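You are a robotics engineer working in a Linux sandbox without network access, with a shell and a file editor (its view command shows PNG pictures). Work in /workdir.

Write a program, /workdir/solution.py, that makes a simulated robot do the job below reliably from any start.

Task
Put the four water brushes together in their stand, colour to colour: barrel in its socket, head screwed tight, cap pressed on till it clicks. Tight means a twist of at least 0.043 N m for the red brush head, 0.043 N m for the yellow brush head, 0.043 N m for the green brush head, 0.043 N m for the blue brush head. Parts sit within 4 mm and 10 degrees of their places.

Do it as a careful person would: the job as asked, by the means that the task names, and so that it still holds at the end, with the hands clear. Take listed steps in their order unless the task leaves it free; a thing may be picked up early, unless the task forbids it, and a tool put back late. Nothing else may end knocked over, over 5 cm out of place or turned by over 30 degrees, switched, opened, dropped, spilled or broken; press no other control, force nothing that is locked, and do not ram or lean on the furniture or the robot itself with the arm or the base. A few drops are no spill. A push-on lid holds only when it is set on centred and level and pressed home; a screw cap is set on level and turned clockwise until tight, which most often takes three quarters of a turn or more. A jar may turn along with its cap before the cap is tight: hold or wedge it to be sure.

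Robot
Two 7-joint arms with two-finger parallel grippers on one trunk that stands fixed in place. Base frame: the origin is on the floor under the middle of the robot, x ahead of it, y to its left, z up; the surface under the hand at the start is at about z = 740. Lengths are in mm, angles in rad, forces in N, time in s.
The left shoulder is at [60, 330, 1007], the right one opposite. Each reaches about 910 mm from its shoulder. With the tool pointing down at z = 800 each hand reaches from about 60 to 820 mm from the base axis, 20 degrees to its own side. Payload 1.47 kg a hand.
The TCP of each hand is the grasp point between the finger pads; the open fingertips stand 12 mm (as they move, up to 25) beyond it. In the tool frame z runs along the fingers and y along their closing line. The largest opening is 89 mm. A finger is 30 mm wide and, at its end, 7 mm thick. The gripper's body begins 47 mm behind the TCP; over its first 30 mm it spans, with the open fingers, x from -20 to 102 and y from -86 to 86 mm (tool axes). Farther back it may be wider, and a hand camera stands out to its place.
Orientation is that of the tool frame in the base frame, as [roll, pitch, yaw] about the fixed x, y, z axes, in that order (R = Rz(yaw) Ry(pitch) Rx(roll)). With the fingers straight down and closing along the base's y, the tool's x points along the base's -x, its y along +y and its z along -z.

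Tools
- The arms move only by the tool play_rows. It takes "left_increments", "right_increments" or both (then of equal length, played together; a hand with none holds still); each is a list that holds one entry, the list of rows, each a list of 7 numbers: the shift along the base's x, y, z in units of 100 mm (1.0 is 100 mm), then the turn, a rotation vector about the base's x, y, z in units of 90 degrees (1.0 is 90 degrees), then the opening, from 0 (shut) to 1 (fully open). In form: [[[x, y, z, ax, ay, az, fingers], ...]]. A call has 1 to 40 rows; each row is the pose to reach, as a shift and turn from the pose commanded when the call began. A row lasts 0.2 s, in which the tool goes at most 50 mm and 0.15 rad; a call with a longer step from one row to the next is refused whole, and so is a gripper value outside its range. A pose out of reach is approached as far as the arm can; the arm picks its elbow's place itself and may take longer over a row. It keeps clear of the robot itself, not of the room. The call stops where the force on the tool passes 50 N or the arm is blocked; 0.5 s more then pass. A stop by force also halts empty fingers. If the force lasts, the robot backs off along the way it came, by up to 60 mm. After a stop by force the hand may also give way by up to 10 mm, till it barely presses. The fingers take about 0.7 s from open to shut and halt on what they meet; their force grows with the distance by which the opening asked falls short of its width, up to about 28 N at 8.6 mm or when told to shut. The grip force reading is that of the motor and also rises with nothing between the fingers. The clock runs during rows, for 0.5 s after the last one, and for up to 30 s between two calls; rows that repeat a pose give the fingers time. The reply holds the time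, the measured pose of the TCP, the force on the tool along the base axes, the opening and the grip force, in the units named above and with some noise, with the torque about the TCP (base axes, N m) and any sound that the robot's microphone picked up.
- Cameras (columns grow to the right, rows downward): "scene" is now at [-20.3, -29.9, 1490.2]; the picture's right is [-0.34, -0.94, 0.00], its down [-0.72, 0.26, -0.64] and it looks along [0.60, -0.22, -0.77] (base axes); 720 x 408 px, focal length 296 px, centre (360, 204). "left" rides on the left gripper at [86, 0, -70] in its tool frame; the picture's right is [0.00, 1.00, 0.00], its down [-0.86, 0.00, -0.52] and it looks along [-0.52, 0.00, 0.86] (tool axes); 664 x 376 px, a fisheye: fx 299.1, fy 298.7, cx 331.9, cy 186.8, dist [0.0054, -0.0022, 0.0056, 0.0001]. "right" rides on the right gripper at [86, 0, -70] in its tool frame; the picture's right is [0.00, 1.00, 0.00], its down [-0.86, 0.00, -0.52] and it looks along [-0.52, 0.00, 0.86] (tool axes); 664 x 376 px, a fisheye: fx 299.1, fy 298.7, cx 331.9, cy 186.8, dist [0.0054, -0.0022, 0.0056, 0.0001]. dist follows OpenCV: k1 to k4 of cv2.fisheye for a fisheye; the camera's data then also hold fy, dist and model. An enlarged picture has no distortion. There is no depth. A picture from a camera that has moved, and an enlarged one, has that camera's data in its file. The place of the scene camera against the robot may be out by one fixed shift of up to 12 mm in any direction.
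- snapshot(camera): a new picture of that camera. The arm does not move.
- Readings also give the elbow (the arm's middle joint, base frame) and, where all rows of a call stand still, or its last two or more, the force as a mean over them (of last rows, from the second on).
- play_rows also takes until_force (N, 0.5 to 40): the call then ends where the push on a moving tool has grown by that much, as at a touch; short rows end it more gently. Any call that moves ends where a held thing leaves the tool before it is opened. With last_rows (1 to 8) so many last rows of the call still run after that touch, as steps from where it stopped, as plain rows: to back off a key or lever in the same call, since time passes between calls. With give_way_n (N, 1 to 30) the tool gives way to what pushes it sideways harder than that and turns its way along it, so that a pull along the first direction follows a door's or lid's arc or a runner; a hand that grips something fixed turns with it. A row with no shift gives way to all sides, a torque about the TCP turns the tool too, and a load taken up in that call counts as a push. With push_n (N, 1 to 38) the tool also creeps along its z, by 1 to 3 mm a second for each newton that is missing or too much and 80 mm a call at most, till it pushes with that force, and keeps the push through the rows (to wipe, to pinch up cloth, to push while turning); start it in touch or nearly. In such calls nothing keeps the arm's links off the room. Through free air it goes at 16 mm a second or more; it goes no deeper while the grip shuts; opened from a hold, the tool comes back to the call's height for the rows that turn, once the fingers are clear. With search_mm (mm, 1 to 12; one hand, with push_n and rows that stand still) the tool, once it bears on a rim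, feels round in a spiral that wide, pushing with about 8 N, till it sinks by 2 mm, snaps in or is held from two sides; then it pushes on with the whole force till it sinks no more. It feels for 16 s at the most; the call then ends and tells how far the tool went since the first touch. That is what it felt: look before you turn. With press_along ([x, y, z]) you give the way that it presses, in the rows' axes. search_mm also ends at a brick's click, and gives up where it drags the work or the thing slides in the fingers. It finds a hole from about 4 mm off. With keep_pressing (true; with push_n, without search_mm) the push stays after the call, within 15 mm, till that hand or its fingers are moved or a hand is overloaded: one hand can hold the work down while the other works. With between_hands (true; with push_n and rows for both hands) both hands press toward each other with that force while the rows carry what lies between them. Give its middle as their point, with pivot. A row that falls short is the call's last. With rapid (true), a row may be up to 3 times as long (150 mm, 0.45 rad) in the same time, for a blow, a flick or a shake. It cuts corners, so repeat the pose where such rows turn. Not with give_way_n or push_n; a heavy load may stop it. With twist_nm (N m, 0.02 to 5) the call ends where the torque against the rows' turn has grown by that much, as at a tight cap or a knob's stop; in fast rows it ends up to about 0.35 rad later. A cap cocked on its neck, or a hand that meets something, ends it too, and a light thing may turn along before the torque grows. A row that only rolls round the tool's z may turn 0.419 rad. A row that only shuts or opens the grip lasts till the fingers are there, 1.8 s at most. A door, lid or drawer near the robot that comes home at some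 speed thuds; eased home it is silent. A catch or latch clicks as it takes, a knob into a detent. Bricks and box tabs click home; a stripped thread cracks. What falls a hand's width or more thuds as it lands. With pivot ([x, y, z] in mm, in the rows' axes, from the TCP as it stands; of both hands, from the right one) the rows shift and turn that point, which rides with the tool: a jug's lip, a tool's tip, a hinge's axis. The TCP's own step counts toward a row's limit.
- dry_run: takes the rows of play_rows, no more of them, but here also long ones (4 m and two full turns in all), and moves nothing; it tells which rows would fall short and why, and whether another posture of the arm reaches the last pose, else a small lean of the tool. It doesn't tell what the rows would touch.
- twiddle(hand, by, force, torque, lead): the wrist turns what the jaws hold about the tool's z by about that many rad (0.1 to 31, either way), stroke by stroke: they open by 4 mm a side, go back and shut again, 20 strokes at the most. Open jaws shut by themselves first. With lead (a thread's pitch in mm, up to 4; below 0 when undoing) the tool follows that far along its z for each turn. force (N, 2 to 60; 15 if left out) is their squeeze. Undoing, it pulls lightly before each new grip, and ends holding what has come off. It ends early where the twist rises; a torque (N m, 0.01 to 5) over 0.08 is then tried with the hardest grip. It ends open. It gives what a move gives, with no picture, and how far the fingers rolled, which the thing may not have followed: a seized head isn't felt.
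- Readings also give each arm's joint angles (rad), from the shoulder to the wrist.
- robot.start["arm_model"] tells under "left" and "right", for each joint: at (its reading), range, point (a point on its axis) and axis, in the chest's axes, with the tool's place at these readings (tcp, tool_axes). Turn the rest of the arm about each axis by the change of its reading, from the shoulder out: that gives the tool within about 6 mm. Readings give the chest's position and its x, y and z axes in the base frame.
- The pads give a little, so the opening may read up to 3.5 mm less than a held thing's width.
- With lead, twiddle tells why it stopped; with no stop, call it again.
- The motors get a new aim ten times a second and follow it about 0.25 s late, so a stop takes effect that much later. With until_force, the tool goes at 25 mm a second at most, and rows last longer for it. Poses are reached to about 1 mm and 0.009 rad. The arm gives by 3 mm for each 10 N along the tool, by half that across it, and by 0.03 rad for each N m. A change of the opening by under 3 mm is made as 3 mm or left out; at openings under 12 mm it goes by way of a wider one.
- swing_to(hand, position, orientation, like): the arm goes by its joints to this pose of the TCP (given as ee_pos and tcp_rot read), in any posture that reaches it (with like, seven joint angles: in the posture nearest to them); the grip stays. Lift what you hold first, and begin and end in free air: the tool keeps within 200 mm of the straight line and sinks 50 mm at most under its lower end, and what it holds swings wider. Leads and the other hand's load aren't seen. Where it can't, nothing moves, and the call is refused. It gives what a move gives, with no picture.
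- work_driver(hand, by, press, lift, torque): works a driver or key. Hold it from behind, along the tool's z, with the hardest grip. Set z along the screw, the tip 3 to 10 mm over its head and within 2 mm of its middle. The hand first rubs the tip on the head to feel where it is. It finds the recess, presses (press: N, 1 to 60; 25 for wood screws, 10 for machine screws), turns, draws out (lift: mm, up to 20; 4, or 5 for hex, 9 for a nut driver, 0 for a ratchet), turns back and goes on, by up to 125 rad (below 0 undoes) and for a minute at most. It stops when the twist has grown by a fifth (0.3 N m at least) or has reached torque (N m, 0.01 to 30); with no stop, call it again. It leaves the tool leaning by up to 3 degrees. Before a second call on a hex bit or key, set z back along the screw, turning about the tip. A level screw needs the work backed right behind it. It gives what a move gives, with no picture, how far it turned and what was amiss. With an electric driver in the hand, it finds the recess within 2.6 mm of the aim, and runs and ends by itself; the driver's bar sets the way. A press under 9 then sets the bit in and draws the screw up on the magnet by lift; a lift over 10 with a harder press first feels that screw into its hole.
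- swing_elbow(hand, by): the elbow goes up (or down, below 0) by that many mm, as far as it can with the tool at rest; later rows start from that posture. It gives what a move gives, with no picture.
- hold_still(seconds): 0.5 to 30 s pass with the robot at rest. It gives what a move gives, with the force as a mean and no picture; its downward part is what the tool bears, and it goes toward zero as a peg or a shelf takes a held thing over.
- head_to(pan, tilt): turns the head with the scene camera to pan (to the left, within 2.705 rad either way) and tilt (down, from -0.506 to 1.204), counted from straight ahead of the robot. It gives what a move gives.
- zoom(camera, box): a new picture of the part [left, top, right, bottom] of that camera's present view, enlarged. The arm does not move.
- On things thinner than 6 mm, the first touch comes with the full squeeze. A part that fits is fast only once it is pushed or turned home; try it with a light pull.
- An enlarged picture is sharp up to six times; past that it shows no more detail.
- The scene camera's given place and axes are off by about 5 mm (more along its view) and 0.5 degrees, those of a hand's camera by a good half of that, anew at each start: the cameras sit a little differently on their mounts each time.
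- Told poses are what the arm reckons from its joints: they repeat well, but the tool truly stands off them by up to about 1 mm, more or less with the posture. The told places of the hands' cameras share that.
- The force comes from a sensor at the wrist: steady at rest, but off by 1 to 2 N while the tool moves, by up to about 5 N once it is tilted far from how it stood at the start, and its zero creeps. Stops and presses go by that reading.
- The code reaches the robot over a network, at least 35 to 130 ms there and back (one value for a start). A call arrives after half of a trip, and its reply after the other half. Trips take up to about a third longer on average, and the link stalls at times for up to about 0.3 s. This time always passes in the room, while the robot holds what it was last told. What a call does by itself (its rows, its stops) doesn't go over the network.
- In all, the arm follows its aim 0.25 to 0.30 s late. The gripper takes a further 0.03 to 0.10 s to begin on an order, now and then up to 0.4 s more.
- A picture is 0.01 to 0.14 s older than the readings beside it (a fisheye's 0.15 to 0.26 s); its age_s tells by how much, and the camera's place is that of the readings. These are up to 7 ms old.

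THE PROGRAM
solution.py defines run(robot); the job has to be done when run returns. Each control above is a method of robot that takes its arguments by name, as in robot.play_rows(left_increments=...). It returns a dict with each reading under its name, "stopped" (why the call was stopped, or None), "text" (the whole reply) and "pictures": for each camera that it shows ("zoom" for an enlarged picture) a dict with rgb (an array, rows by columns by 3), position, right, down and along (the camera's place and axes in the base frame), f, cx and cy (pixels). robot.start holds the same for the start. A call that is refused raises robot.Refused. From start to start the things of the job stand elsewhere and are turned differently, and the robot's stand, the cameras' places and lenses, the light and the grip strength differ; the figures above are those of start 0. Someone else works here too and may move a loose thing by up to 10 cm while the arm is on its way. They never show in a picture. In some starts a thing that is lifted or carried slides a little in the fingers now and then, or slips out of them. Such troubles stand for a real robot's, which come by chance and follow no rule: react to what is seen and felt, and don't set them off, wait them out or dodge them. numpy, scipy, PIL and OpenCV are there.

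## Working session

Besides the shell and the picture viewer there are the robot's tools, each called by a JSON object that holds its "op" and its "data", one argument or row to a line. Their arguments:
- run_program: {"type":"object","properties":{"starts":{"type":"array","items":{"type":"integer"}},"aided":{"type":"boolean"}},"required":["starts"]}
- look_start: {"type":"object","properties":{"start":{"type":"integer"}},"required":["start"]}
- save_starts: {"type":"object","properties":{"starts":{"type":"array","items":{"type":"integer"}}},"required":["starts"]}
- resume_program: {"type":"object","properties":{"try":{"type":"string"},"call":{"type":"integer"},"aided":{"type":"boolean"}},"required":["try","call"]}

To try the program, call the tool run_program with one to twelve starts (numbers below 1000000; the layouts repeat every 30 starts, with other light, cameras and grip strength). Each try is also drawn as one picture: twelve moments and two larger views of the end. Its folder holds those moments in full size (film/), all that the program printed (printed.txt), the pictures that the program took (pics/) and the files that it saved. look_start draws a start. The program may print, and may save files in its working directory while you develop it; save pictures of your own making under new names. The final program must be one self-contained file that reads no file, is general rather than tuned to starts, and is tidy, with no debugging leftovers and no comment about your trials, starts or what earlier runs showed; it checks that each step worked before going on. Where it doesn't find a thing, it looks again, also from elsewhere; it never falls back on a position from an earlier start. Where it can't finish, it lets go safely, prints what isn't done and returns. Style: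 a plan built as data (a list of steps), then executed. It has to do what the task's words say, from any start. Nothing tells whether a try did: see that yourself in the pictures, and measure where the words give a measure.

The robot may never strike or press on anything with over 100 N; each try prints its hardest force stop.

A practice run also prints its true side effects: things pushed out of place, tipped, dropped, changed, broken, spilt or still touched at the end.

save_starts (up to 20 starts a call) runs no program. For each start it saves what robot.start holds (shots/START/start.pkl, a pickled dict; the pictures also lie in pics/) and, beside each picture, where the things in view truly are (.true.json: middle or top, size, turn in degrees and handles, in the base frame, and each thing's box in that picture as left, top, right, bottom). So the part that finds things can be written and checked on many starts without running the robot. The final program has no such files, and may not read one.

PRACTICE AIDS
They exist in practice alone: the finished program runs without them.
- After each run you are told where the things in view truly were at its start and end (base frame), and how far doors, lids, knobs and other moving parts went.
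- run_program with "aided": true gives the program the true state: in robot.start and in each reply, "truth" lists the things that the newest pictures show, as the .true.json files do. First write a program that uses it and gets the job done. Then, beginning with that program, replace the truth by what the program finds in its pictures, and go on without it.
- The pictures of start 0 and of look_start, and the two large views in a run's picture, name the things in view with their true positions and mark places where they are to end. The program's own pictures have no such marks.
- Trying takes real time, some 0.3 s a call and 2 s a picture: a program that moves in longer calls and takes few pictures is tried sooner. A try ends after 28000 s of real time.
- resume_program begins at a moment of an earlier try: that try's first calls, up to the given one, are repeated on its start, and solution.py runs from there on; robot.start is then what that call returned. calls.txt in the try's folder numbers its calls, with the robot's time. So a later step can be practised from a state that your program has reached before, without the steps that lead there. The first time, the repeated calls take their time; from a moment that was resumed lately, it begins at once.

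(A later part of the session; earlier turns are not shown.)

```bash
cd /workdir; cat src/a_math.py src/b_view.py src/c_fit.py
```

```text
"""Assemble four water brushes in their stand: barrels, then heads, then caps.

The hand cameras find the parts by colour and measure them by their outlines.
Every grasp, placing and arm path is checked against a model of the table built
from the same pictures.  Lengths are in mm, angles in rad, forces in N.
"""
import itertools
from collections import Counter, namedtuple

import cv2
import numpy as np
from numpy.linalg import inv
from scipy.spatial.transform import Rotation

X, Y, UP = np.eye(3)
TABLE = 740.0
COLOURS = ("red", "yellow", "green", "blue")


class Trouble(Exception):
    """A step did not work out; it may be tried again."""


# ------------------------------------------------------------------ geometry

def norm(v):
    return np.linalg.norm(v, axis=-1)


def unit(v):
    return v / (norm(v)[..., None] + 1e-12)


def heading(angle):
    return np.array([np.cos(angle), np.sin(angle), 0.0])


def pose(place=(0, 0, 0), axes=np.eye(3)):
    matrix = np.eye(4)
    matrix[:3, :3], matrix[:3, 3] = axes, place
    return matrix


def frame(z, x):
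    """Right-handed axes with the given z, and x as near as it can be to the given x."""
    z = unit(np.asarray(z, float))
    y = np.cross(z, x)
    y = unit(y if norm(y) > 1e-6 else np.cross(z, np.roll(x, 1)))
    return np.column_stack([np.cross(y, z), y, z])


def shifted(matrix, by):
    return pose(by) @ matrix


def apply(matrix, points):
    """Points of a frame (or of each in a stack of frames) in the frame around it."""
    points = np.asarray(points, float)
    place = matrix[..., :3, 3] if points.ndim == 1 else matrix[..., None, :3, 3]
    return points @ np.swapaxes(matrix[..., :3, :3], -1, -2) + place


def turn(vector):
    return Rotation.from_rotvec(vector).as_matrix()


def turn_between(start, end):
    return Rotation.from_matrix(end[..., :3, :3] @ np.swapaxes(start[..., :3, :3], -1, -2)).as_rotvec()


def sweep(poses):
    """Poses close together along the straight ways between the given ones."""
    steps = [poses[0]]
    for start, end in zip(poses, poses[1:]):
        shift, spin = end[:3, 3] - start[:3, 3], turn_between(start, end)
        shares = np.linspace(0, 1, 2 + int(max(norm(shift) / 6, norm(spin) / 0.06)))[1:]
        steps += [pose(start[:3, 3] + shift * share, turn(spin * share) @ start[:3, :3]) for share in shares]
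    return np.array(steps)


def spun(matrix, angle):
    return matrix @ pose(axes=about(2, angle))


def angle_between(a, b):
    return np.arccos(np.clip(np.sum(unit(a) * unit(b), axis=-1), -1, 1))


def about(axis, angle):
    """Rotation matrices about the x, y or z axis (0, 1, 2) for an array of angles."""
    i, j = (axis + 1) % 3, (axis + 2) % 3
    matrix = np.zeros(np.shape(angle) + (3, 3))
    matrix[..., axis, axis] = 1
    matrix[..., i, i] = matrix[..., j, j] = np.cos(angle)
    matrix[..., j, i] = np.sin(angle)
    matrix[..., i, j] = -np.sin(angle)
    return matrix


def roll_pitch_yaw(matrix):
    yaw = np.arctan2(matrix[1, 0], matrix[0, 0])
    rest = about(2, -yaw) @ matrix[:3, :3]
    return [float(np.arctan2(-rest[1, 2], rest[1, 1])), float(np.arctan2(-rest[2, 0], rest[0, 0])), float(yaw)]


Block = namedtuple("Block", "pose half radius")  # a box, grown all round by a radius


def block(within, middle, half, radius=0.0):
    return Block(within @ pose(middle), np.array(half, float), radius)


def distance(points, blocks, far=45.0):
    """How far each point is from the nearest block (below 0 inside), up to `far`."""
    flat = points.reshape(-1, 3)
    nearest = np.full(len(flat), far)
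    low, high = flat.min(0), flat.max(0)
    for matrix, half, radius in blocks:
        middle, extent = matrix[:3, 3], np.abs(matrix[:3, :3]) @ half + radius + far
        if np.any(middle - extent > high) or np.any(middle + extent < low):
            continue
        near = np.flatnonzero(np.abs(flat[:, 2] - middle[2]) < extent[2])
        for axis in (1, 0):
            near = near[np.abs(flat[near, axis] - middle[axis]) < extent[axis]]
        beyond = np.abs((flat[near] - middle) @ matrix[:3, :3]) - half
        gap = norm(np.maximum(beyond, 0)) + np.minimum(beyond.max(1), 0) - radius
        nearest[near] = np.minimum(nearest[near], gap)
    return nearest.reshape(points.shape[:-1])


def hidden(points, eye, blocks):
    """Which points lie in a block or behind it."""
    covered = np.zeros(points.shape[:-1], bool)
    for matrix, half, radius in blocks:
        start, way = (eye - matrix[:3, 3]) @ matrix[:3, :3], (points - eye) @ matrix[:3, :3] + 1e-9
        enter, leave = 0.0, 1.0
        for axis in range(3):
            middle, spread = -start[axis] / way[..., axis], (half[axis] + radius) / np.abs(way[..., axis])
            enter, leave = np.maximum(enter, middle - spread), np.minimum(leave, middle + spread)
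        covered |= enter < leave
    return covered


def clearance(middles, radii, blocks):
    """Room round each ball, up to 40 mm; the balls run along the last axis but one."""
    room = np.empty(middles.shape[:-1])
    for group in (radii < 16, radii >= 16):
        if group.any():
            room[..., group] = distance(middles[..., group, :], blocks, radii[group].max() + 40) - radii[group]
    return np.minimum(room, 40)


def room_along(poses, balls, blocks):
    """The least room round balls (x, y, z, radius) that ride on a frame through some poses."""
    return clearance(apply(sweep(poses), balls[:, :3]), balls[:, 3], blocks).min()


# ---------------------------------------------------------------- kinematics

SHOULDER = {"left": np.array([60.0, 330.0, 1007.0]), "right": np.array([60.0, -330.0, 1007.0])}
SIGNS = {"left": np.array([-1.0, 1, -1, 1, -1, 1, -1]), "right": np.ones(7)}
LOW = np.array([-3.054, -2.024, -3.054, 0.42, -3.054, -1.658, -3.054])
HIGH = np.array([3.054, 2.059, 3.054, 3.159, 3.054, 3.106, 3.054])
REST = np.array([-0.25, -0.85, 0.25, 2.3, 0.0, 1.5, 0.0])
LEVERS = np.array([600, 600, 400, 500, 280, 280, 110])
UPPER_ARM, FOREARM, WRIST = np.array([[52.5, 0, 293], [-77.5, 0, 342.5], [-76, 0, 247]])
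FULL_OPENING = 88.8
CAMERA = pose([86, 0, -70], frame([-0.517, 0, 0.856], Y))

# Balls (x, y, z, radius) that cover links 2 to 6 of the right arm; the left is its mirror image.
LINK_BALLS = [np.array(balls, float) for balls in (
    [(0, 80, 0, 58), (0, 75, 65, 52), (0, 25, 130, 50), (0, 0, 190, 50)],
    [(-45, 0, -50, 50), (-45, 35, -30, 45), (0, 0, 0, 54), (0, -50, 0, 50)],
    [(0, -95, 0, 48), (-40, -100, 35, 40), (-77, -90, 75, 44), (-77, -45, 75, 46), (-77, 10, 55, 48),
     (-77, 0, 135, 46), (-77, 0, 185, 46)],
    [(0, -15, -120, 40), (0, -60, -65, 32), (0, -62, 0, 42)],
    [(0, -5, 0, 46), (0, 25, 0, 44), (-76, 0, -10, 46), (-76, 0, 45, 44), (-76, 0, 95, 44)])]
LINK_RADII = np.concatenate(LINK_BALLS)[:, 3] + 10


def fingertip(opening):
    """How far the fingertips stand beyond the TCP."""
    return np.sqrt(55 ** 2 - (opening / 2 - 8.9) ** 2) - 30


def hand_balls(opening):
    """Balls that cover the gripper and its camera, in the tool frame, with a little to spare."""
    tip, face = fingertip(opening), opening / 2
    side = [(x, face + 3.5, tip - 3.5, 4.2) for x in np.linspace(-12.5, 12.5, 6)]
    side += [(x, face + 3.5, tip - back, 4.2) for x in (-12.5, 12.5) for back in (9, 15, 22, 30, 38)]
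    side += [(x, face + 8.5, tip - back, 6.5) for x in (-3.5, 3.5) for back in (15, 24, 33)]
    knuckle = np.linspace([face + 11.5, tip - 46], [face * 0.75 + 49, tip - 77], 5)
    side += [(x, y, z, 10.5) for x in (-6, 6) for y, z in knuckle]
    side += [(x, y, -62, 18) for x in (-8, 16) for y in (14, 41)] + [(4, 30, -88, 31), (0, 14, -130, 44)]
    middle = [(-44, 0, -96, 23), (-44, 0, -114, 23), (94, 0, -86, 30), (93, 0, -72, 17), (58, 0, -105, 20)]
    return np.concatenate([side, np.array(side) * [1, -1, 1, 1], middle])


def links(side, q):
    """Axes and origins of links 2 to 6, and the tool's pose, for a stack of postures."""
    upper = about(2, q[:, 0]) @ about(1, q[:, 1])
    rolled = upper @ about(2, q[:, 2])
    fore = rolled @ about(1, q[:, 3])
    twisted = fore @ about(2, q[:, 4])
    hand = twisted @ about(1, q[:, 5])
    shoulder = np.tile(SHOULDER[side], (len(q), 1))
    elbow = shoulder + rolled @ UPPER_ARM
    wrist = elbow + fore @ FOREARM
    tool = np.tile(np.eye(4), (len(q), 1, 1))
    tool[:, :3, :3], tool[:, :3, 3] = hand @ about(2, q[:, 6] + np.pi), wrist + hand @ WRIST
    return (upper, rolled, fore, twisted, hand), (shoulder, elbow, elbow, wrist, wrist), tool


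def tool_pose(side, q):
    return links(side, np.atleast_2d(q))[2].reshape(q.shape[:-1] + (4, 4))


def arm_balls(side, q, in_hand=np.zeros((0, 4))):
    """Middles and radii of the balls on the links, then of those given in the tool frame."""
    axes, origins, tool = links(side, q)
    mirror = [1, SIGNS[side][0], 1]
    middles = [(balls[:, :3] * mirror) @ np.swapaxes(link, 1, 2) + origin[:, None]
               for balls, link, origin in zip(LINK_BALLS, axes, origins)]
    return np.concatenate(middles + [apply(tool, in_hand[:, :3])], 1), np.r_[LINK_RADII, in_hand[:, 3]]


def postures(side, target, count=90):
    """Postures that reach a tool pose, in closed form, for many angles of the last joint."""
    last = np.linspace(-2.8, 2.8, count)
    hand = target[:3, :3] @ about(2, -last - np.pi)
    to_wrist = target[:3, 3] - hand @ WRIST - SHOULDER[side]
    way, wrist_axis = unit(to_wrist), hand[:, :, 1]
    a, b = norm(UPPER_ARM), norm(FOREARM)
    found = []
    with np.errstate(invalid="ignore", divide="ignore"):
        bend = np.arccos((norm(to_wrist) ** 2 - a * a - b * b) / (2 * a * b)) + angle_between(UPPER_ARM, FOREARM)
        in_arm = UPPER_ARM + about(1, bend) @ FOREARM
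        slant = np.arctan2(in_arm[:, 0], in_arm[:, 2])
        along = np.sum(way * wrist_axis, 1)
        across = wrist_axis - along[:, None] * way
        swivel = np.arccos(-along / norm(across) / np.tan(bend - slant))[:, None]
        for branch, flip in itertools.product((1, -1), repeat=2):
            out = np.cos(swivel) * unit(across) + branch * np.sin(swivel) * np.cross(way, unit(across))
            y = np.cross(way, out)
            z = np.cos(slant)[:, None] * way - np.sin(slant)[:, None] * out
            x = np.cross(y, z)
            fore = np.stack([x, y, z], -1) @ about(1, bend)
            local = np.swapaxes(fore, 1, 2) @ hand
            twist = np.arctan2(-local[:, 0, 1], local[:, 1, 1])
            nod = np.arctan2(-local[:, 2, 0], local[:, 2, 2])
            found.append(np.column_stack([np.arctan2(flip * z[:, 1], flip * z[:, 0]), flip * np.arccos(z[:, 2]),
                                          np.arctan2(flip * y[:, 2], -flip * x[:, 2]), bend, twist, nod, last]))
    found = np.concatenate(found)
    return found[joint_room(found) > 0.16]


def joint_room(q):
    return np.minimum(q - LOW, HIGH - q).min(-1)


def follow(side, q, target):
    """Where postures end when the tool goes straight to a near pose with least joint motion (nan if it can't)."""
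    for _ in range(6):
        (upper, rolled, fore, twisted, hand), (shoulder, elbow, _, wrist, _), tool = links(side, np.nan_to_num(q))
        tcp = tool[:, :3, 3]
        axes = np.stack([np.tile(UP, (len(q), 1)), upper[..., 1], upper[..., 2], rolled[..., 1], fore[..., 2],
                         twisted[..., 1], hand[..., 2]], 1)
        arms = tcp[:, None] - np.stack([shoulder] * 3 + [elbow, wrist, wrist, tcp], 1)
        rates = np.concatenate([np.cross(axes, arms) / 300, axes], 2)
        error = np.column_stack([(target[:3, 3] - tcp) / 300, turn_between(tool, target)])
        step = (rates @ np.linalg.solve(np.swapaxes(rates, 1, 2) @ rates + 1e-4 * np.eye(6), error[..., None]))[..., 0]
        q = q + step / np.maximum(1, np.abs(step).max(1, keepdims=True) / 0.3)
    return np.where(norm(error)[:, None] < 0.004, q, np.nan)


def joint_line(start, end):
    return np.linspace(start, end, 2 + int(norm((end - start) * LEVERS) / 12))


# ------------------------------------------------------------------ pictures

WOOD = np.array([200.0, 173.0, 137.0])  # the table's colour after balancing


def ramp(value, low, high):
    return np.clip((value - low) / (high - low), 0, 1)


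def tints(rgb):
    """How much warmer (redder) and paler (bluer) than the table balanced colours are."""
    red, green, blue = np.moveaxis(rgb / WOOD + 0.02, -1, 0)
    return np.log(red / green), np.log(blue / green)


def likeness(rgb, look):
    """How much balanced colours look like a part's colour or a kind of surface, from 0 to 1."""
    red, green, blue = np.moveaxis(rgb, -1, 0) + 8
    if look == "red":
        return ramp(1 - (green + 1.5 * np.abs(green - blue)) / red, 0.1, 0.36)
    if look == "yellow":
        return ramp(1 - blue / green, 0.3, 0.55) * ramp(green / red, 0.62, 0.72) * ramp(green / red, 1.2, 1.05)
    if look == "green":
        return ramp(1 - np.maximum(red, blue) / green, 0.03, 0.3)
    if look == "blue":
        return ramp(1 - np.maximum(red, green) / blue, 0.12, 0.45)
    if look == "dark":
        return ramp(rgb.max(-1), 115, 60)
    warm, pale = tints(rgb)
    if look == "white":
        return ramp(pale, 0.04, 0.16) * ramp(pale, 0.5, 0.38) * ramp(np.abs(warm + 0.1), 0.2, 0.12) * ramp(red, 50, 70)
    if look == "board":
        return ramp(warm, 0.05, 0.13) * ramp(warm, 0.5, 0.4) * ramp(np.abs(pale + 0.08), 0.3, 0.2) * ramp(red, 45, 60)
    return ramp(np.abs(warm), 0.1, 0.06) * ramp(pale, 0.09, 0.05) * ramp(pale, -0.2, -0.14) * ramp(red, 55, 75)


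class View:
    """A picture with its camera's place and lens."""

    def __init__(self, picture, gains=1.0, offset=(0, 0, 0), screens=()):
        self.rgb, self.gains = cv2.GaussianBlur(picture["rgb"], (0, 0), 0.6), gains
        self.screens = list(screens)  # blocks that stand in the view
        self.axes = frame(picture["along"], picture["right"])
        self.eye = picture["position"] + self.axes @ offset
        self.focal = np.array([picture["f"], picture.get("fy", picture["f"])])
        self.centre = np.array([picture["cx"], picture["cy"]]) - 0.5
        self.bend = picture["dist"] if picture.get("model") == "fisheye" else None

    def pixels(self, points):
        """Columns and rows of points; far outside the picture for those that the lens can't see."""
        local = (points - self.eye) @ self.axes
        aside, ahead = np.hypot(local[..., 0], local[..., 1]) + 1e-9, local[..., 2]
        angle = np.arctan2(aside, ahead)
        if self.bend is None:
            radius = aside / np.maximum(ahead, 1e-3)
        else:
            radius = angle * np.polyval([*self.bend[::-1], 1], angle ** 2)
        return np.where(angle[..., None] < 1.05, self.centre + self.focal * local[..., :2] * (radius / aside)[..., None], -1e3)

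    def shows(self, points, screens=()):
        pixels = self.pixels(points)
        inside = np.all((pixels > 2) & (pixels < np.array(self.rgb.shape[1::-1]) - 3), -1)
        inside[inside] = ~hidden(points[inside], self.eye, [*self.screens, *screens])
        return inside

    def colours(self, points):
        """Balanced colours seen at points (at least a row of them); black outside the picture."""
        pixels = self.pixels(points).astype(np.float32)
        seen = cv2.remap(self.rgb, pixels.reshape(-1, *pixels.shape[-2:]), None, cv2.INTER_LINEAR)
        return (seen * np.float32(self.gains)).reshape(points.shape)

    def grain(self, point):
        """The size of a pixel at a point."""
        return norm(point - self.eye) / self.focal[0]


def grid(xs, ys, z):
    return np.stack(np.meshgrid(xs, ys, [z], indexing="ij"), -1)[:, :, 0].astype(float)


def colour_gains(view):
    """Gains that give the bare table its standard colour; most of what lies before the robot is table."""
    points = grid(np.arange(280, 680, 5), np.arange(-470, 120, 5), TABLE)
    seen = view.colours(points)[view.shows(points)]
    seen = seen[seen.max(1) > 0.6 * np.median(seen.max(1))] + 1
    ratios = np.log(seen / seen[:, 1:2])
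    usual = np.median(ratios, 0)
    for width in (0.15, 0.08, 0.05):
        like = norm(ratios - usual) < width
        usual = np.median(ratios[like], 0)
    return WOOD / np.exp(usual) / np.percentile(seen[like, 1], 65)


def side_wall(view):
    """Where the table ends on the robot's right: the wall there is paler than the wood."""
    ys = np.arange(-380.0, -780.0, -1.0)
    colours = view.colours(grid(np.arange(300, 700, 3), ys, TABLE))
    pale = np.ma.median(np.ma.masked_where(colours.max(-1) < 50, tints(colours)[1]), 0).filled(0)
    steps = np.convolve(pale, np.r_[np.ones(30), -np.ones(30)] / 30, "valid")
    return ys[np.argmax(steps) + 30] if steps.max() > 0.04 else ys[-1]


# ------------------------------------------------------------------ outlines

Piece = namedtuple("Piece", "look corners")  # a convex solid of one look; with no look it only hides edges
Fit = namedtuple("Fit", "pose agreement seen")  # shares of the outline that match, and that are in view


def solid(*sections):
    """Corners of a solid along z from its sections: (z, radius, straight half length in x, the same in y)."""
    around = np.array([heading(angle) for angle in np.radians(np.arange(3.75, 360, 7.5))])
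    return np.concatenate([around * radius + np.sign(around) * [*(straight or (0, 0)), 0] + z * UP
                           for z, radius, *straight in sections])


def outline(corners, eye, count):
    """Points spread along the outline of a convex solid as an eye sees it, and their outward normals."""
    local = (corners - eye) @ frame(corners.mean(0) - eye, X)
    flat = local[:, :2] / local[:, 2:]
    ring = cv2.convexHull(flat.astype(np.float32) * 1000, returnPoints=False)[:, 0]
    ring = np.r_[ring, ring[0]]
    along = np.r_[0, np.cumsum(norm(np.diff(flat[ring], axis=0)) + 1e-12)]
    places = np.interp((np.arange(count) + 0.5) / count * along[-1], along, np.arange(len(ring)))
    edge = places.astype(int)
    start, way = corners[ring[edge]], corners[ring[edge + 1]] - corners[ring[edge]]
    points = start + way * (places - edge)[:, None]
    return points, unit(np.cross(way, points - eye))


def edges(view, look, points, normals, reach):
    """How far along each normal the look ends, and whether it clearly does so within reach."""
    grain = view.grain(points[0])
    reach = max(reach, 2.5 * grain)
    step, wide = max(grain * 0.7, reach / 12), 5
    count = int(reach / step) + wide
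    colours = view.colours(points[:, None] + normals[:, None] * (np.arange(-count, count) + 0.5)[:, None] * step)
    sums = np.pad(np.cumsum(likeness(colours, look), 1), ((0, 0), (1, 0)))
    falls = (2 * sums[:, wide:-wide] - sums[:, :-2 * wide] - sums[:, 2 * wide:]) / wide
    start = np.argmax(falls - np.linspace(-0.3, 0.3, falls.shape[1]) ** 2, 1)
    window = np.take_along_axis(colours, (start[:, None] + np.arange(2 * wide))[..., None], 1)
    inner, outer = window[:, :2].mean(1), window[:, -2:].mean(1)
    change = outer - inner
    if look in COLOURS:  # shading on the part must not count
        change -= 0.9 * unit(inner) * np.sum(change * unit(inner), 1, keepdims=True)
    share = np.einsum("nkc,nc->nk", outer[:, None] - window, change) / (np.sum(change * (outer - inner), 1) + 1)[:, None]
    return (start - count + np.clip(share, 0, 1).sum(1)) * step, falls[np.arange(len(points)), start] > 0.4


def misses(pieces, matrix, view, reach, screens):
    """For each point of a shape's outlines: its place and normal, the way to the edge, the trust in that, if it shows."""
    table = []
    for look, corners in (piece for piece in pieces if piece.look):
        points, normals = outline(apply(matrix, corners), view.eye, int(np.ptp(corners, axis=0).max() * 1.2) + 16)
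        shown = view.shows(points + normals * 1.5, screens)
        for other in pieces:
            if other.corners is not corners:
                shown &= ~within_outline(points + normals * 0.7, apply(matrix, other.corners), view.eye)
        offsets, found = edges(view, look, points, normals, reach)
        table.append((points, normals, offsets, (found & shown) * (0.4 if look == "white" else 1.0), shown))
    return [np.concatenate(column) for column in zip(*table)]


def fit(pieces, start, views, slack, reach=5.0, screens=(), doubt=0.7, pivot=None):
    """Move a shape till its outlines lie on the edges in the views.

    `slack` tells how far it may shift along, and turn about, the axes that it starts with, at its middle or a pivot;
    `doubt` how far the view of it may be shifted in each picture.  All edges may also lie a little in or out.
    """
    matrix, axes = start, start[:3, :3]
    if pivot is None:
        pivot = np.concatenate([piece.corners for piece in pieces if piece.look]).mean(0)
    stiffness = 1 / np.square([*slack, *np.repeat(doubt * np.ones(len(views)), 2), 0.1])
    moved = np.zeros(len(stiffness))
    for reach in np.maximum(reach * np.array([1, 0.8, 0.5, 0.3, 0.2, 0.1]), 0.9):
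        middle, table = apply(matrix, pivot), []
        for index, view in enumerate(views):
            sideways, own = frame(middle - view.eye, X)[:, :2], slice(6 + 2 * index, 8 + 2 * index)
            seen_at = shifted(matrix, sideways @ moved[own])
            points, normals, offsets, trust, shown = misses(pieces, seen_at, view, reach, screens)
            rates = np.zeros((len(points), len(moved)))
            rates[:, :3], rates[:, 3:6] = normals @ axes, np.cross(points - middle, normals) @ axes
            rates[:, own], rates[:, -1] = normals @ sideways, 1
            table.append((rates, offsets - moved[-1], trust, shown, view.grain(points)))
        rates, offsets, trust, shown, grain = map(np.concatenate, zip(*table))
        left = offsets
        for spread in np.maximum(reach * np.array([[1], [0.5], [0.3], [0.2]]), 0.6 * grain):
            weighted = rates.T * trust / (1 + (left / spread) ** 2) ** 2 / (0.5 + grain) ** 2
            change = np.linalg.solve(weighted @ rates + np.diag(stiffness), weighted @ offsets - stiffness * moved)
            left = offsets - rates @ change
        moved += change
        matrix = pose(middle + axes @ change[:3], turn(axes @ change[3:6])) @ pose(-middle) @ matrix
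    matched = np.sum((trust > 0) * np.exp(-(left / (0.3 + grain)) ** 2))
    return Fit(matrix, matched / max(shown.sum(), 20), shown.mean())


def best_fit(fits):
    return max(fits, key=lambda found: found.agreement * found.seen ** 0.5)


def within_outline(points, corners, eye):
    """Which points an eye sees in line with a convex solid."""
    rim, normals = outline(corners, eye, 24)
    return ((points - eye) @ normals.T).max(1) < 0


def finger_pieces(opening):
    """The ends of both fingers in the tool frame: a pad on a slightly larger plate."""
    flat = pose([0, 0, fingertip(opening) - 18], frame(-Y, X))
    layers = (0.55, 11.5, 13.9), (3.05, 12.4, 14.6), (7.35, 12.4, 14.6)
    return [Piece("dark", apply(flat, solid(*((side * (opening / 2 + out), 3.4, x, y) for out, x, y in layers))))
            for side in (1, -1)]


class Vote:
    """How far several views agree that each cell of a box has a given look."""

    def __init__(self, views, low, high, step, screens=()):
        self.low, self.step = np.array(low, float), step
        self.cells = np.stack(np.meshgrid(*(np.arange(a, b + 0.1, step) for a, b in zip(low, high)), indexing="ij"), -1)
        sheet = self.cells.reshape(len(self.cells), -1, 3)
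        shown = np.array([view.shows(sheet, screens) for view in views])
        self.colours = np.concatenate([view.colours(sheet)[mask] for view, mask in zip(views, shown)])
        self.shown = shown.reshape((-1,) + self.cells.shape[:-1])
        self.votes = {}

    def each(self, look):
        votes = np.zeros(self.shown.shape, np.float32)
        votes[self.shown] = likeness(self.colours, look)
        return votes

    def of(self, look):
        if look not in self.votes:
            self.votes[look] = self.each(look).sum(0) / np.maximum(self.shown.sum(0), 1.25)
        return self.votes[look]

    def ranked(self, centres, axes, probes, least):
        """Unlike poses, the best first, at which the probes (look, weight, points) meet their looks."""
        centres = centres[::1 + len(centres) // 4000]
        score = np.zeros((len(centres), len(axes)))
        shape = np.array(self.cells.shape[:-1])
        base = np.round((centres - self.low) / self.step).astype(int)
        for look, weight, points in probes:
            votes = self.of(look)
            for point in points:
                index = base[:, None] + np.round(axes @ point / self.step).astype(int)
                score += votes.flat[np.ravel_multi_index(np.moveaxis(index, -1, 0), shape, "clip")] * weight / len(points)
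        score -= 0.15 * (np.abs(axes[:, 2, 2]) - np.abs(axes[:, 2, 2]).min())  # things rather lie than stand
        while score.size and score.max() > least:
            centre, way = np.unravel_index(np.argmax(score), score.shape)
            yield pose(centres[centre], axes[way])
            alike = np.sum(axes * axes[way], (1, 2)) > 2.4
            score[np.ix_(norm(centres - centres[centre]) < 12, alike)] = -np.inf
```

```bash
cd /workdir; cat src/d_bench.py src/e_arm.py
```

```text
# --------------------------------------------------------------------- parts

Kind = namedtuple("Kind", [
    "body", "white",  # sections of the coloured and of the white solid
    "rods",  # (from, to, radius, spread in x) that cover the part
    "handle", "leans",  # where along it, and at which slants in degrees, it is held for mounting
    "mouth", "caught", "rest", "seat"])  # its base's height as it enters, once safely in, set down, and fast
KINDS = {
    "barrel": Kind([(0, 3.5, 3.9, 0.8), (4, 6, 3.9, 0.8), (92, 6, 3.9, 0.8), (96, 4.4, 3.9, 0.8)], [(96, 3.9), (102.7, 3.9)],
                   [(2, 94, 7, 3), (94, 103, 4.3, 0)], (82, 86, 72), (35, 45, 25, 55), 40, 27, 8, 8),
    "head": Kind([(0, 8.3), (2, 8.75), (14.2, 8.75), (15.8, 8.2)], [(15.8, 4.95), (24, 4.95), (33.8, 2.7)],
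                 [(0, 16, 8.6, 0), (16, 30, 5, 0), (30, 49, 2.7, 0)], (10, 12, 14), (45, 38, 53, 65), 111, 108.7, 107.7, 104),
    "cap": Kind([(0, 7.3), (41.9, 7.3), (43.8, 4.8)], [],
                [(0, 44, 7.5, 0)], (28, 20, 36), (35, 45, 25, 15, 55), 153, 130, 120.5, 119)}
LYING = np.array([frame(way, np.cross(way, UP)) for rise in np.radians([0, 20, -20, 45, -45, 85, -85])
                  for angle in np.linspace(0, 2 * np.pi, int(35 * np.cos(rise) ** 3) + 1, endpoint=False)
                  for way in [heading(angle) * np.cos(rise) + UP * np.sin(rise)]])


class Part:
    """A barrel, head or cap.  Its z runs from the end that goes down in the finished brush."""

    def __init__(self, colour, kind):
        self.colour, self.kind = colour, kind
        body, white, self.rods, self.handle, self.leans, self.mouth, self.caught, self.rest, self.seat = KINDS[kind]
        self.pieces = [Piece(look, solid(*sections)) for look, sections in ((colour, body), ("white", white)) if sections]
        self.coloured = self.pieces[:1] + [Piece(None, corners) for _, corners in self.pieces[1:]]  # for pale backgrounds
        self.length, self.width = body[-1][0], 2 * sum(self.rods[0][2:])  # of the coloured body
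        self.height = self.rods[-1][1]
        self.pose = None  # None while it is held, or its place isn't known
        self.mounted = self.clicked = self.fast = False
        self.missed = False  # it was left in the stand, but not seen there at the last look
        self.fumbles = 0  # failed tries at taking it where it lies

    def __str__(self):
        return f"{self.colour} {self.kind}"

    def middle(self):
        return apply(self.pose, UP * self.length / 2)

    def blocks(self, matrix):
        return [block(matrix, UP * (low + high) / 2, [spread, 0, (high - low - radius) / 2], radius)
                for low, high, radius, spread in self.rods]

    def balls(self, matrix):
        return np.array([(*apply(matrix, UP * z), radius + spread) for low, high, radius, spread in self.rods
                         for z in np.linspace(low + radius, high - radius / 2, 1 + int((high - low) / radius))])

    def reversed(self, matrix):
        return matrix @ pose(UP * self.length, about(0, np.pi))

    def fit(self, start, views, screens, doubt=0.7):
        """The better fit of the part lying at a pose this way round or the other."""
        fits = [fit(self.pieces, way, views, (6, 6, 6, 0.3, 0.3, 0.01), 5.0, screens, doubt)
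                for way in (start, self.reversed(start))]
        merits = [found.agreement + 0.3 * self.whiteness(found.pose, views, screens) for found in fits]
        return fits[int(merits[1] > merits[0] + 0.02)]

    def whiteness(self, matrix, views, screens):
        """Above 0 if the views show white where a pose puts the white end, below 0 if they show something else."""
        votes = []
        for (_, corners), view in itertools.product(self.pieces[1:], views):
            points = apply(matrix, (corners[::8] + corners.mean(0)) / 2)
            shown = view.shows(points, [*screens, self.blocks(matrix)[0]])
            votes += [*(likeness(view.colours(points), "white") - 0.4)[shown]]
        return sum(votes) / max(len(votes), 12)

    def search(self, views, vote, screens):
        """The best fit of the part wherever it could fill the cells of its colour; None if there are none."""
        half = self.length / 2
        inside = [4.5 * side + UP * z for side in (X, Y, -X, -Y) for z in np.linspace(3 - half, half - 3, 4)]
        probes = [(self.colour, 1, inside), (self.colour, -0.5, np.outer([-half - 9, -half - 5, half + 5, half + 9], UP))]
        probes += [("white", 0.3, np.outer(np.linspace(half + 3, corners[-1, 2] - half - 3, 3), UP))
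                   for _, corners in self.pieces[1:]]
        centres = vote.cells[vote.of(self.colour) > 0.6]
        centres = centres[distance(centres, screens) > 4.5] if len(centres) else centres
        fits = []
        for guess in itertools.islice(vote.ranked(centres, LYING, probes, 0.45), 14):
            found = self.fit(guess @ pose(-UP * half), views, screens)
            fits += [found] if distance(apply(found.pose, UP * half), screens) > 2.5 else []
            if len(fits) >= 4 and best_fit(fits).agreement > 0.65:
                break
        return best_fit(fits + [self.fit(lying(best_fit(fits).pose), views, screens)]) if fits else None


# --------------------------------------------------------------------- bench

STAND_TOP, BOARD_TOP = TABLE + 40, TABLE + 8
SOCKETS = {colour: np.array([along, 6.2, 0]) for colour, along in zip(COLOURS, (-84, -28, 28, 84))}
DOTS = [Piece(colour, solid((0, 8.4)) + socket - 26 * Y) for colour, socket in SOCKETS.items()]
LEVEL = (8, 8, 1, 0.003, 0.003, 0.1)  # slack for things that stand flat
MAP_LOW, MAP_HIGH = (180, -700), (1000, 400)


def over_socket(part, height):
    """The point of the stand's frame at a height in line with a part's socket."""
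    return SOCKETS[part.colour] + UP * (height - STAND_TOP)


def lying(matrix):
    """The same place of a part, with its y turned as far down as it goes."""
    return pose(matrix[:3, 3], frame(matrix[:3, 2], np.cross(matrix[:3, 2], UP) + 1e-9))


def rim(half, inset):
    """Points round a rectangle, a little inside it."""
    a, b = np.array(half) - inset
    return np.array([(x, y, 0) for x in np.linspace(-a, a, 8) for y in (-b, b)]
                    + [(x, y, 0) for x in (-a, a) for y in np.linspace(-b, b, 5)[1:-1]])


def yaws(low, high, step):
    return about(2, np.radians(np.arange(low, high, step)))


def levelled(matrix, height):
    return pose([*matrix[:2, 3], height], frame(UP, matrix[:3, 0]))


def layer(views, height, step, screens=()):
    return Vote(views, [*MAP_LOW, height], [*MAP_HIGH, height], step, screens)


class Bench:
    """What stands on the table and round it."""

    def __init__(self, wall):
        self.wall, here = wall, np.eye(4)
        self.table = block(here, [700, 0, TABLE - 300], [620, 900, 300])
        self.trunk = [block(here, [-80, 0, 900], [0, 0, 650], 70)]
        self.trunk += [block(here, [x, y, 700], [0, 0, 170], 62) for x, y, _ in SHOULDER.values()]
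        self.unseen = [block(here, [600, 0, TABLE], [400, 900, 170]), block(here, [1050, 0, TABLE], [180, 900, 280])]
        self.boards, self.cards, self.clutter = [], [], []
        self.stand = None  # the pose of the middle of its top
        self.bare = np.zeros((0, 3))  # places with free table all round
        self.parts = {(colour, kind): Part(colour, kind) for kind in KINDS for colour in COLOURS}

    def stand_blocks(self):
        return [] if self.stand is None else [block(self.stand, -20 * UP, [115, 36, 20])]

    def supports(self):
        return [self.table, *self.boards, *self.stand_blocks()]

    def loose(self):
        return [part for part in self.parts.values() if not part.mounted and part.pose is not None]

    def part_blocks(self, *without):
        return [one for part in self.parts.values() if part.pose is not None and part not in without
                for one in part.blocks(part.pose)]

    def blocks(self, *without):
        wall = block(np.eye(4), [400, self.wall - 500, 1000], [1500, 500, 1000])
        return [wall, *self.trunk, *self.unseen, *self.cards, *self.clutter, *self.supports(), *self.part_blocks(*without)]

    def screens(self, *without):
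        return self.cards + self.stand_blocks() + self.part_blocks(*without)

    def seat(self, part):
        """The part's pose in the finished brush: on the part under it as last measured, else on the stand."""
        seat, under = self.stand @ pose(over_socket(part, TABLE + part.seat)), self.under(part)
        if under and under.mounted:
            seat[:3, 3] = apply(under.pose, UP * (part.rest - under.seat)) + UP * (part.seat - part.rest)
        return seat

    def landmarks(self):
        """The stand's dots and what shows of the parts in it, as pieces in its frame."""
        return DOTS + [Piece(part.colour, np.maximum(part.pieces[0].corners + over_socket(part, part.pose[2, 3]), [-999, -999, 0]))
                       for part in self.parts.values() if part.mounted]

    def brush(self, part):
        return [other for other in self.parts.values() if other.colour == part.colour]

    def under(self, part):
        """The part that this one goes onto; None for a barrel."""
        return self.parts.get((part.colour, {"head": "barrel", "cap": "head"}.get(part.kind)))

    def move_stand(self, stand):
        self.stand = levelled(stand, STAND_TOP)
        for part in self.parts.values():
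            if part.mounted:
                part.pose = self.stand @ pose(over_socket(part, part.pose[2, 3]))

    def settled(self, part, matrix):
        """A measured pose, raised or lowered a little so that the part rests on what is under it."""
        rings = part.pieces[0].corners.reshape(-1, 48, 3)
        skin = np.concatenate([np.linspace(rings[:-1], rings[1:], 20).reshape(-1, 3), [UP * part.height]])
        gap = distance(apply(matrix, skin), self.supports()).min() - 0.15
        return shifted(matrix, -UP * gap) if abs(gap) < 5 else matrix

    # Mapping from pictures taken high above the table

    def map(self, views, held=()):
        self.find_stand(views)
        self.find_boards(views)
        floor = layer(views, TABLE, 2.0, self.stand_blocks())
        self.find_wall(floor)
        self.find_cards(views, floor)
        self.find_parts(views, held)
        self.find_clutter(floor)
        self.unseen = []

    def find_stand(self, views):
        vote, first = layer(views, STAND_TOP, 3.0), DOTS[0].corners.mean(0)
        probes = [(look, 0.25, corners[::12] * 0.4 + corners.mean(0) * 0.6 - first) for look, corners in DOTS]
        probes += [("white", 0.5, rim((115, 36), 6) - first)]
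        guesses = vote.ranked(vote.cells[vote.of(DOTS[0].look) > 0.2], yaws(0, 360, 1.5), probes, 0.6)
        for guess in itertools.islice(guesses, 3):
            found = fit(DOTS, guess @ pose(-first), views, LEVEL)
            if found.agreement > 0.35:
                return self.move_stand(found.pose)
        raise Trouble("the stand is not to be seen")

    def find_boards(self, views):
        """The long board has a row of pegs, the barrels' board two rails."""
        vote, screens = layer(views, BOARD_TOP, 4.0, self.stand_blocks()), self.stand_blocks()
        pegs = [([x, 0, 0], [0.7, 0.7, 7.5], 3) for x in np.linspace(-164.5, 164.5, 8)]
        rails = [([0, y, 0], [96, 4, 9], 0) for y in (-26, 26)]
        self.boards = []
        for half, fittings in ((195, 35), pegs), ((110, 65), rails):
            vote.of("board")[distance(vote.cells, self.boards) < 6] = 0
            share = cv2.blur(vote.of("board")[:, :, 0], (half[1] // 2 + 1,) * 2)
            probes = [("board", 1, rim(half, 7)), ("board", -1, rim(half, -7)), ("board", 0.3, rim(half, 20))]
            guesses = vote.ranked(vote.cells[:, :, 0][share > 0.55 * share.max()], yaws(0, 180, 2), probes, 0.5)
            shape = [Piece("board", solid((-6, 0.1, *half), (0, 0.1, *half)))]
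            fits = [fit(shape, guess, views, LEVEL, 8.0, screens) for guess in itertools.islice(guesses, 3)]
            if fits and best_fit(fits).agreement > 0.35:
                top = levelled(best_fit(fits).pose, BOARD_TOP)
                self.boards += [block(top, -10 * UP, [*half, 10])] + [block(top, *fitting) for fitting in fittings]

    def find_wall(self, floor):
        """The wall rises just behind the table's edge."""
        ys, wood = floor.cells[0, :, 0, 1], np.median(floor.of("table")[70:270, :, 0], 0)
        steps = np.convolve(wood, np.r_[np.ones(8), -np.ones(8)] / 8, "same") * (np.abs(ys - self.wall) < 25)
        if steps.max() > 0.3:
            self.wall = ys[np.argmax(steps)] - 2

    def find_cards(self, views, floor):
        """The instruction cards lean back from a foot edge that faces the robot."""
        across = np.linspace(-200, 200, 21)
        probes = [("white", 1, [(x, y, 0) for x in (2, 6, 14) for y in across]),
                  ("table", 1, [(x, y, 0) for x in (-4, -10) for y in across]),
                  ("table", 0.2, [(12, y, 0) for y in (-228, -216, 216, 228)])]
        edge = floor.cells[(floor.of("white") > 0.4) & (np.roll(floor.of("table"), 3, 0) > 0.4)]
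        face = [Piece(look, solid((low, 0.1, 0, half), (high, 0.1, 0, half)))
                for look, low, high, half in (("white", 0, 30, 213), (None, 20, 320, 230))]
        lean = pose(4 * UP, about(1, np.radians(35)))
        face = [Piece(look, apply(lean, corners)) for look, corners in face]
        self.cards = []
        for _ in range(2):
            for guess in itertools.islice(floor.ranked(edge, yaws(-10, 10, 0.5), probes, 0.9), 1):
                foot = levelled(fit(face, guess, views, (8, 8, 0.1, 0.001, 0.001, 0.03), 8.0).pose, TABLE)
                self.cards.append(block(foot @ lean, [59, 0, 165], [60, 218, 168]))
                edge = edge[np.abs(edge[:, 1] - foot[1, 3]) > 400]

    def find_parts(self, views, held):
        wanted = [part for part in self.parts.values() if (part.missed or not part.mounted) and part not in held]
        for part in self.loose():
            part.pose = None
        vote = Vote(views, [*MAP_LOW, TABLE + 4], [*MAP_HIGH, TABLE + 56], 4.0, self.stand_blocks() + self.part_blocks())
        for part in sorted(wanted, key=lambda part: -part.length):
            found = part.search(views, vote, self.screens())
            if found and found.agreement > (0.55 if part.mounted else 0.4):
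                part.pose = self.settled(part, found.pose)
                part.mounted = part.clicked = part.fast = part.missed = False

    def find_clutter(self, floor):
        """Box in whatever else hides the table, and note where the table is bare."""
        cells, table = floor.cells[:, :, 0], floor.of("table")[:, :, 0]
        known = hidden(cells, np.array([400, 0, 5000]), self.cards + self.boards) | (cells[..., 1] < self.wall + 15)
        for card in self.cards:
            known |= apply(inv(card.pose), cells)[..., 0] > -55
        known |= distance(cells + 6 * UP, self.boards + self.screens()) < 14
        other = (table < 0.35) & ~known & (floor.shown.sum(0)[:, :, 0] > 1) & (cells[..., 0] > 300)
        other = cv2.morphologyEx(other.astype(np.uint8), cv2.MORPH_OPEN, np.ones((5, 5)))
        count, labels = cv2.connectedComponents(cv2.morphologyEx(other, cv2.MORPH_CLOSE, np.ones((9, 9))))
        self.clutter = []
        for patch in (labels == label for label in range(1, count)):
            middle, size, angle = cv2.minAreaRect(cells[patch][:, :2].astype(np.float32))
            height = 24 if floor.of("board")[:, :, 0][patch].mean() > 0.5 else 55
            self.clutter.append(block(pose([*middle, TABLE], about(2, np.radians(angle))), 0 * UP,
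                                      [size[0] / 2 + 2, size[1] / 2 + 2, height]))
        wood = cv2.morphologyEx((floor.each("table").max(0)[:, :, 0] > 0.4).astype(np.uint8), cv2.MORPH_CLOSE, np.ones((25, 25)))
        inland = cv2.erode(wood, np.ones((65, 65)), borderValue=0) > 0
        self.bare = cells[::10, ::10][inland[::10, ::10]]


# -------------------------------------------------------------------- motion

class Arm:
    """One arm with its gripper and camera; its moves are checked against the bench."""

    def __init__(self, robot, side, bench, gains):
        self.robot, self.side, self.bench, self.gains = robot, side, bench, gains
        self.other = None
        self.load = None  # the part held
        self.grip = self.first_grip = None  # its pose in the tool frame as last measured, and as it was taken
        self.offset, self.calibrated = np.zeros(3), False  # how far the camera sits from its told place
        self.clicks = 0
        self.random = np.random.default_rng(0)
        self.read(robot.start)
        self.aim, self.opening = self.tool, self.width

    def read(self, reply):
        def reading(name):
            return np.array(reply[f"{self.side}_{name}"])
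        self.q = reading("joint angles") * SIGNS[self.side]
        self.tool = pose(reading("ee_pos"), Rotation.from_euler("xyz", reading("tcp_rot")).as_matrix())
        self.width, self.force = min(float(reading("gripper_width")), FULL_OPENING), reading("contact_force")

    def call(self, control, **arguments):
        reply = getattr(self.robot, control)(**arguments)
        self.read(reply)
        self.clicks += "snap" in (reply.get("heard") or "")
        if self.load and (self.width < 7 or "left the tool" in (reply["stopped"] or "")):
            part, self.load, self.aim = self.load, None, self.tool
            raise Trouble(f"the {part} slipped out of the fingers")
        return reply

    # The camera

    def view(self, picture, past_hand):
        face, tip = self.width / 2, fingertip(self.width)
        screens = [block(self.tool, [0, side * (face + out), tip - back], half, 1.2) for side in (1, -1)
                   for out, back, half in ((5, 20, [15.5, 4.5, 20]), (26, 57, [18, 28, 25]))]
        screens += self.load.blocks(self.tool @ self.grip) if self.load and past_hand else []
        return View(picture, self.gains, self.offset, screens)

    def snapshot(self):
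        return self.view(self.robot.snapshot(camera=self.side)["pictures"][self.side], True)

    def zoom(self, point, size, past_hand=True):
        """An enlarged picture that is `size` across at a point."""
        lens, camera = self.robot.start["pictures"][self.side], self.tool @ CAMERA
        local = (point - camera[:3, 3]) @ camera[:3, :3]
        middle = np.array([lens["cx"], lens["cy"]]) + lens["f"] * angle_between(local, UP) * unit(local[:2])
        half = np.clip(lens["f"] * size / 2 / norm(local), 40, 186)
        middle = np.clip(middle, half, np.array(lens["rgb"].shape[1::-1]) - half)
        box = [int(edge) for edge in (*(middle - half), *(middle + half))]
        return self.view(self.robot.zoom(camera=self.side, box=box)["pictures"]["zoom"], past_hand)

    def look(self, poses, point, size):
        """Enlarged pictures of a point from each of some tool poses."""
        views = []
        for target in poses:
            self.move(target)
            views.append(self.zoom(point, size))
        return views

    def calibrate(self):
        """Learn the camera's true place from how it sees the open fingers."""
        if self.calibrated or self.width < 80:
            return
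        view = self.zoom(apply(self.tool, 5 * UP), 135)
        view.screens = []
        found = fit(finger_pieces(self.width), self.tool, [view], (4, 4, 4, 0.002, 0.002, 0.002), doubt=0.01)
        if found.agreement > 0.3:
            self.offset = self.offset + (self.tool[:3, 3] - found.pose[:3, 3]) @ view.axes
            self.calibrated = found.agreement > 0.45

    # What is in the way

    def balls(self):
        hand = hand_balls(self.width)
        return np.concatenate([hand, self.load.balls(self.grip)]) if self.load else hand

    def obstacles(self):
        return self.bench.blocks() + self.other.as_blocks(self.other.q)

    def as_blocks(self, q):
        middles, radii = arm_balls(self.side, q[None], np.array([(0, 0, -10, 65), (0, 0, -85, 125)]))
        return [Block(pose(middle), np.zeros(3), radius + 15) for middle, radius in zip(middles[0], radii)]

    def strain(self, q, blocks):
        """A cost for each posture: it rises near obstacles and joint limits, and is inf at them."""
        cost = np.full(len(q), np.inf)
        able = np.flatnonzero(joint_room(q) > 0.16)
        if len(able):
            room = clearance(*arm_balls(self.side, q[able]), blocks).min(1)
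            tight = np.maximum(0, 0.55 - joint_room(q[able]))
            bent_back = ramp(q[able, 5], 0.4, 0)
            cost[able] = np.where(room > 0, np.maximum(0, 1 - room / 30) ** 2 * 4 + tight ** 2 * 20 + bent_back, np.inf)
        return cost

    def reach(self, poses, blocks, q=None):
        """Postures for the first pose from which the tool can go straight through the others, and their costs."""
        first = q = postures(self.side, poses[0]) if q is None else q
        cost = self.strain(q, blocks)
        for target in poses[1:]:
            able = np.isfinite(cost)
            if not able.any():
                break
            first, before = first[able], q[able]
            q = follow(self.side, before, target)
            cost = np.maximum(cost[able], self.strain(q, blocks)) + np.nan_to_num(norm(q - before)) ** 2 / 2
        able = np.isfinite(cost)
        return first[able], cost[able]

    def route(self, goal, blocks, tries):
        """Postures joined by free joint lines from here to the goal, grown as two random trees; or None."""
        balls = self.balls()
        ends = clearance(*arm_balls(self.side, np.array([self.q, goal]), balls), blocks)
        needed = np.minimum(ends.min(0) - 2, 14)
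        tcps = tool_pose(self.side, np.array([self.q, goal]))[:, :3, 3]
        low, high = ([230, -900, 0], [1000, 350, 1100]) if self.load else ([60, -900, 0], [1000, 600, 1400])
        low, high = np.minimum(low, tcps.min(0) - 20), np.maximum(high, tcps.max(0) + 20)

        def free(start, end):
            line = joint_line(start, end)
            tcp = tool_pose(self.side, line)[:, :3, 3]
            return np.all((low < tcp) & (tcp < high)) and all(
                np.all(clearance(*arm_balls(self.side, line[some], balls), blocks) > needed)
                for some in (slice(None, None, 6), slice(None)))

        if free(self.q, goal):
            return [goal]
        trees = [[self.q]], [[goal]]
        for attempt in range(tries):
            spread = 0.25 + attempt / tries
            wish = self.q + (goal - self.q) * self.random.uniform(-0.1, 1.1) + self.random.normal(0, spread, 7)
            grown, facing = trees[attempt % 2], trees[1 - attempt % 2]
            branch = min(grown, key=lambda path: norm((path[-1] - wish) * LEVERS))
            wish = branch[-1] + (wish - branch[-1]) * min(1, 0.8 / norm(wish - branch[-1]))
            if joint_room(wish) < 0.16 or not free(branch[-1], wish):
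                continue
            grown.append(branch + [wish])
            for partner in sorted(facing, key=lambda path: norm((path[-1] - wish) * LEVERS))[:2]:
                if free(wish, partner[-1]):
                    path = (grown[-1] + partner[::-1])[::-1 if attempt % 2 else 1]
                    short, at = [], 0
                    while at < len(path) - 1:
                        at = next(i for i in range(len(path) - 1, at, -1) if i == at + 1 or free(path[at], path[i]))
                        short.append(path[at])
                    return short
        return None

    # Moves

    def swing(self, goal):
        """Go along the joint line to a posture, in pieces that the robot takes as they are; tells if it got there."""
        longest = np.inf
        for _ in range(40):
            line = joint_line(self.q, goal)
            tcp = tool_pose(self.side, line)[:, :3, 3]
            end = min(len(line) - 1, longest)
            while end > 1 and (np.abs(line[end] - self.q).max() > 1.9
                               or norm(tcp[:end + 1] - np.linspace(tcp[0], tcp[end], end + 1)).max() > 130
                               or tcp[:end + 1, 2].min() < min(tcp[0, 2], tcp[end, 2]) - 30):
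                end = max(1, int(end * 0.7))
            target = tool_pose(self.side, line[end])
            try:
                reply = self.call("swing_to", hand=self.side, position=target[:3, 3].tolist(),
                                  orientation=roll_pitch_yaw(target), like=(line[end] * SIGNS[self.side]).tolist())
            except self.robot.Refused:
                longest = end // 2
                if longest < 3:
                    return False
                continue
            self.aim = self.tool if reply["stopped"] else target
            if reply["stopped"]:
                raise Trouble(f"the {self.side} arm was stopped on its way")
            if np.abs(self.q - line[end]).max() > 0.5:
                return False
            if end == len(line) - 1:
                return True
        return False

    def travel(self, goals, costs=0.0):
        """Go to one of several postures, preferring near and easy ones."""
        blocks = self.obstacles()
        choice = []
        for q in goals[np.argsort(costs + norm((goals - self.q) * LEVERS) / 700)]:
            if len(choice) < 6 and all(norm(q - taken) > 0.45 for taken in choice):
                choice.append(q)
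        for goal, tries in [(q, 0) for q in choice[:2]] + [(q, count) for count in (80, 500) for q in choice]:
            path = self.route(goal, blocks, tries)
            if path and all(self.swing(q) for q in path):
                return
        raise Trouble(f"no free way for the {self.side} arm")

    def glide(self, target, step=20.0, rest=1, **options):
        """Move the tool in a straight line; returns the robot's reply."""
        shift, spin = target[:3, 3] - self.aim[:3, 3], turn_between(self.aim, target)
        count = int(np.clip(np.ceil(max(norm(shift) / step, norm(spin) / 0.12)), 1, 40 - rest))
        rows = [[*map(float, np.r_[shift / 100, spin / (np.pi / 2)] * min(1, row / count)),
                 float(min(1, self.opening / FULL_OPENING))] for row in range(1, count + rest + 1)]
        reply = self.call("play_rows", **{f"{self.side}_increments": [rows]}, **options)
        if "out of reach" in reply["text"]:
            target = self.tool
        elif reply["stopped"]:
            share = np.clip((self.tool - self.aim)[:3, 3] @ shift / (shift @ shift + 1e-6), 0, 1)
            target = pose(self.aim[:3, 3] + shift * share, turn(spin * share) @ self.aim[:3, :3])
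        self.aim = target
        return reply

    def move(self, target, within=2.5, point=(0, 0, 0)):
        """Glide through free air, and take out what the readings show to be left over at a point of the tool."""
        for _ in range(3):
            stopped = self.glide(target)["stopped"]
            error = apply(target, point) - apply(self.tool, point)
            if stopped or norm(error) < within:
                break
            self.aim = shifted(target, -error)
        else:
            self.aim = target
        if stopped or norm(error) > 5:
            raise Trouble(f"the {self.side} hand did not get where it was sent")

    def feel_to(self, target, force=4.0, step=4.0):
        """Move gently and stop at a touch; tells whether the way was free."""
        return not self.glide(target, step, until_force=force)["stopped"]

    def approach(self, poses):
        """Get to the first pose, in a posture from which the tool can glide on through the others."""
        blocks = self.obstacles()
        near = norm(poses[0][:3, 3] - self.tool[:3, 3]) < 160 and norm(turn_between(self.tool, poses[0])) < 0.8
        goals, costs = self.reach(poses, blocks)
        if (near and room_along([self.tool, poses[0]], self.balls(), blocks) > 5
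                and np.any(self.reach([self.tool, *poses], blocks, self.q[None])[1] < costs.min(initial=9) + 1.5)):
            self.move(poses[0])
        else:
            self.travel(goals, costs)

    def set_opening(self, opening):
        self.opening = opening
        self.glide(self.aim, rest=2)

    def park(self):
        if norm(self.tool[:3, 3] - tool_pose(self.side, REST)[:3, 3]) > 30:
            self.travel(np.array([[*REST[:6], roll] for roll in (-1.5, 0, 1.5)]))
```

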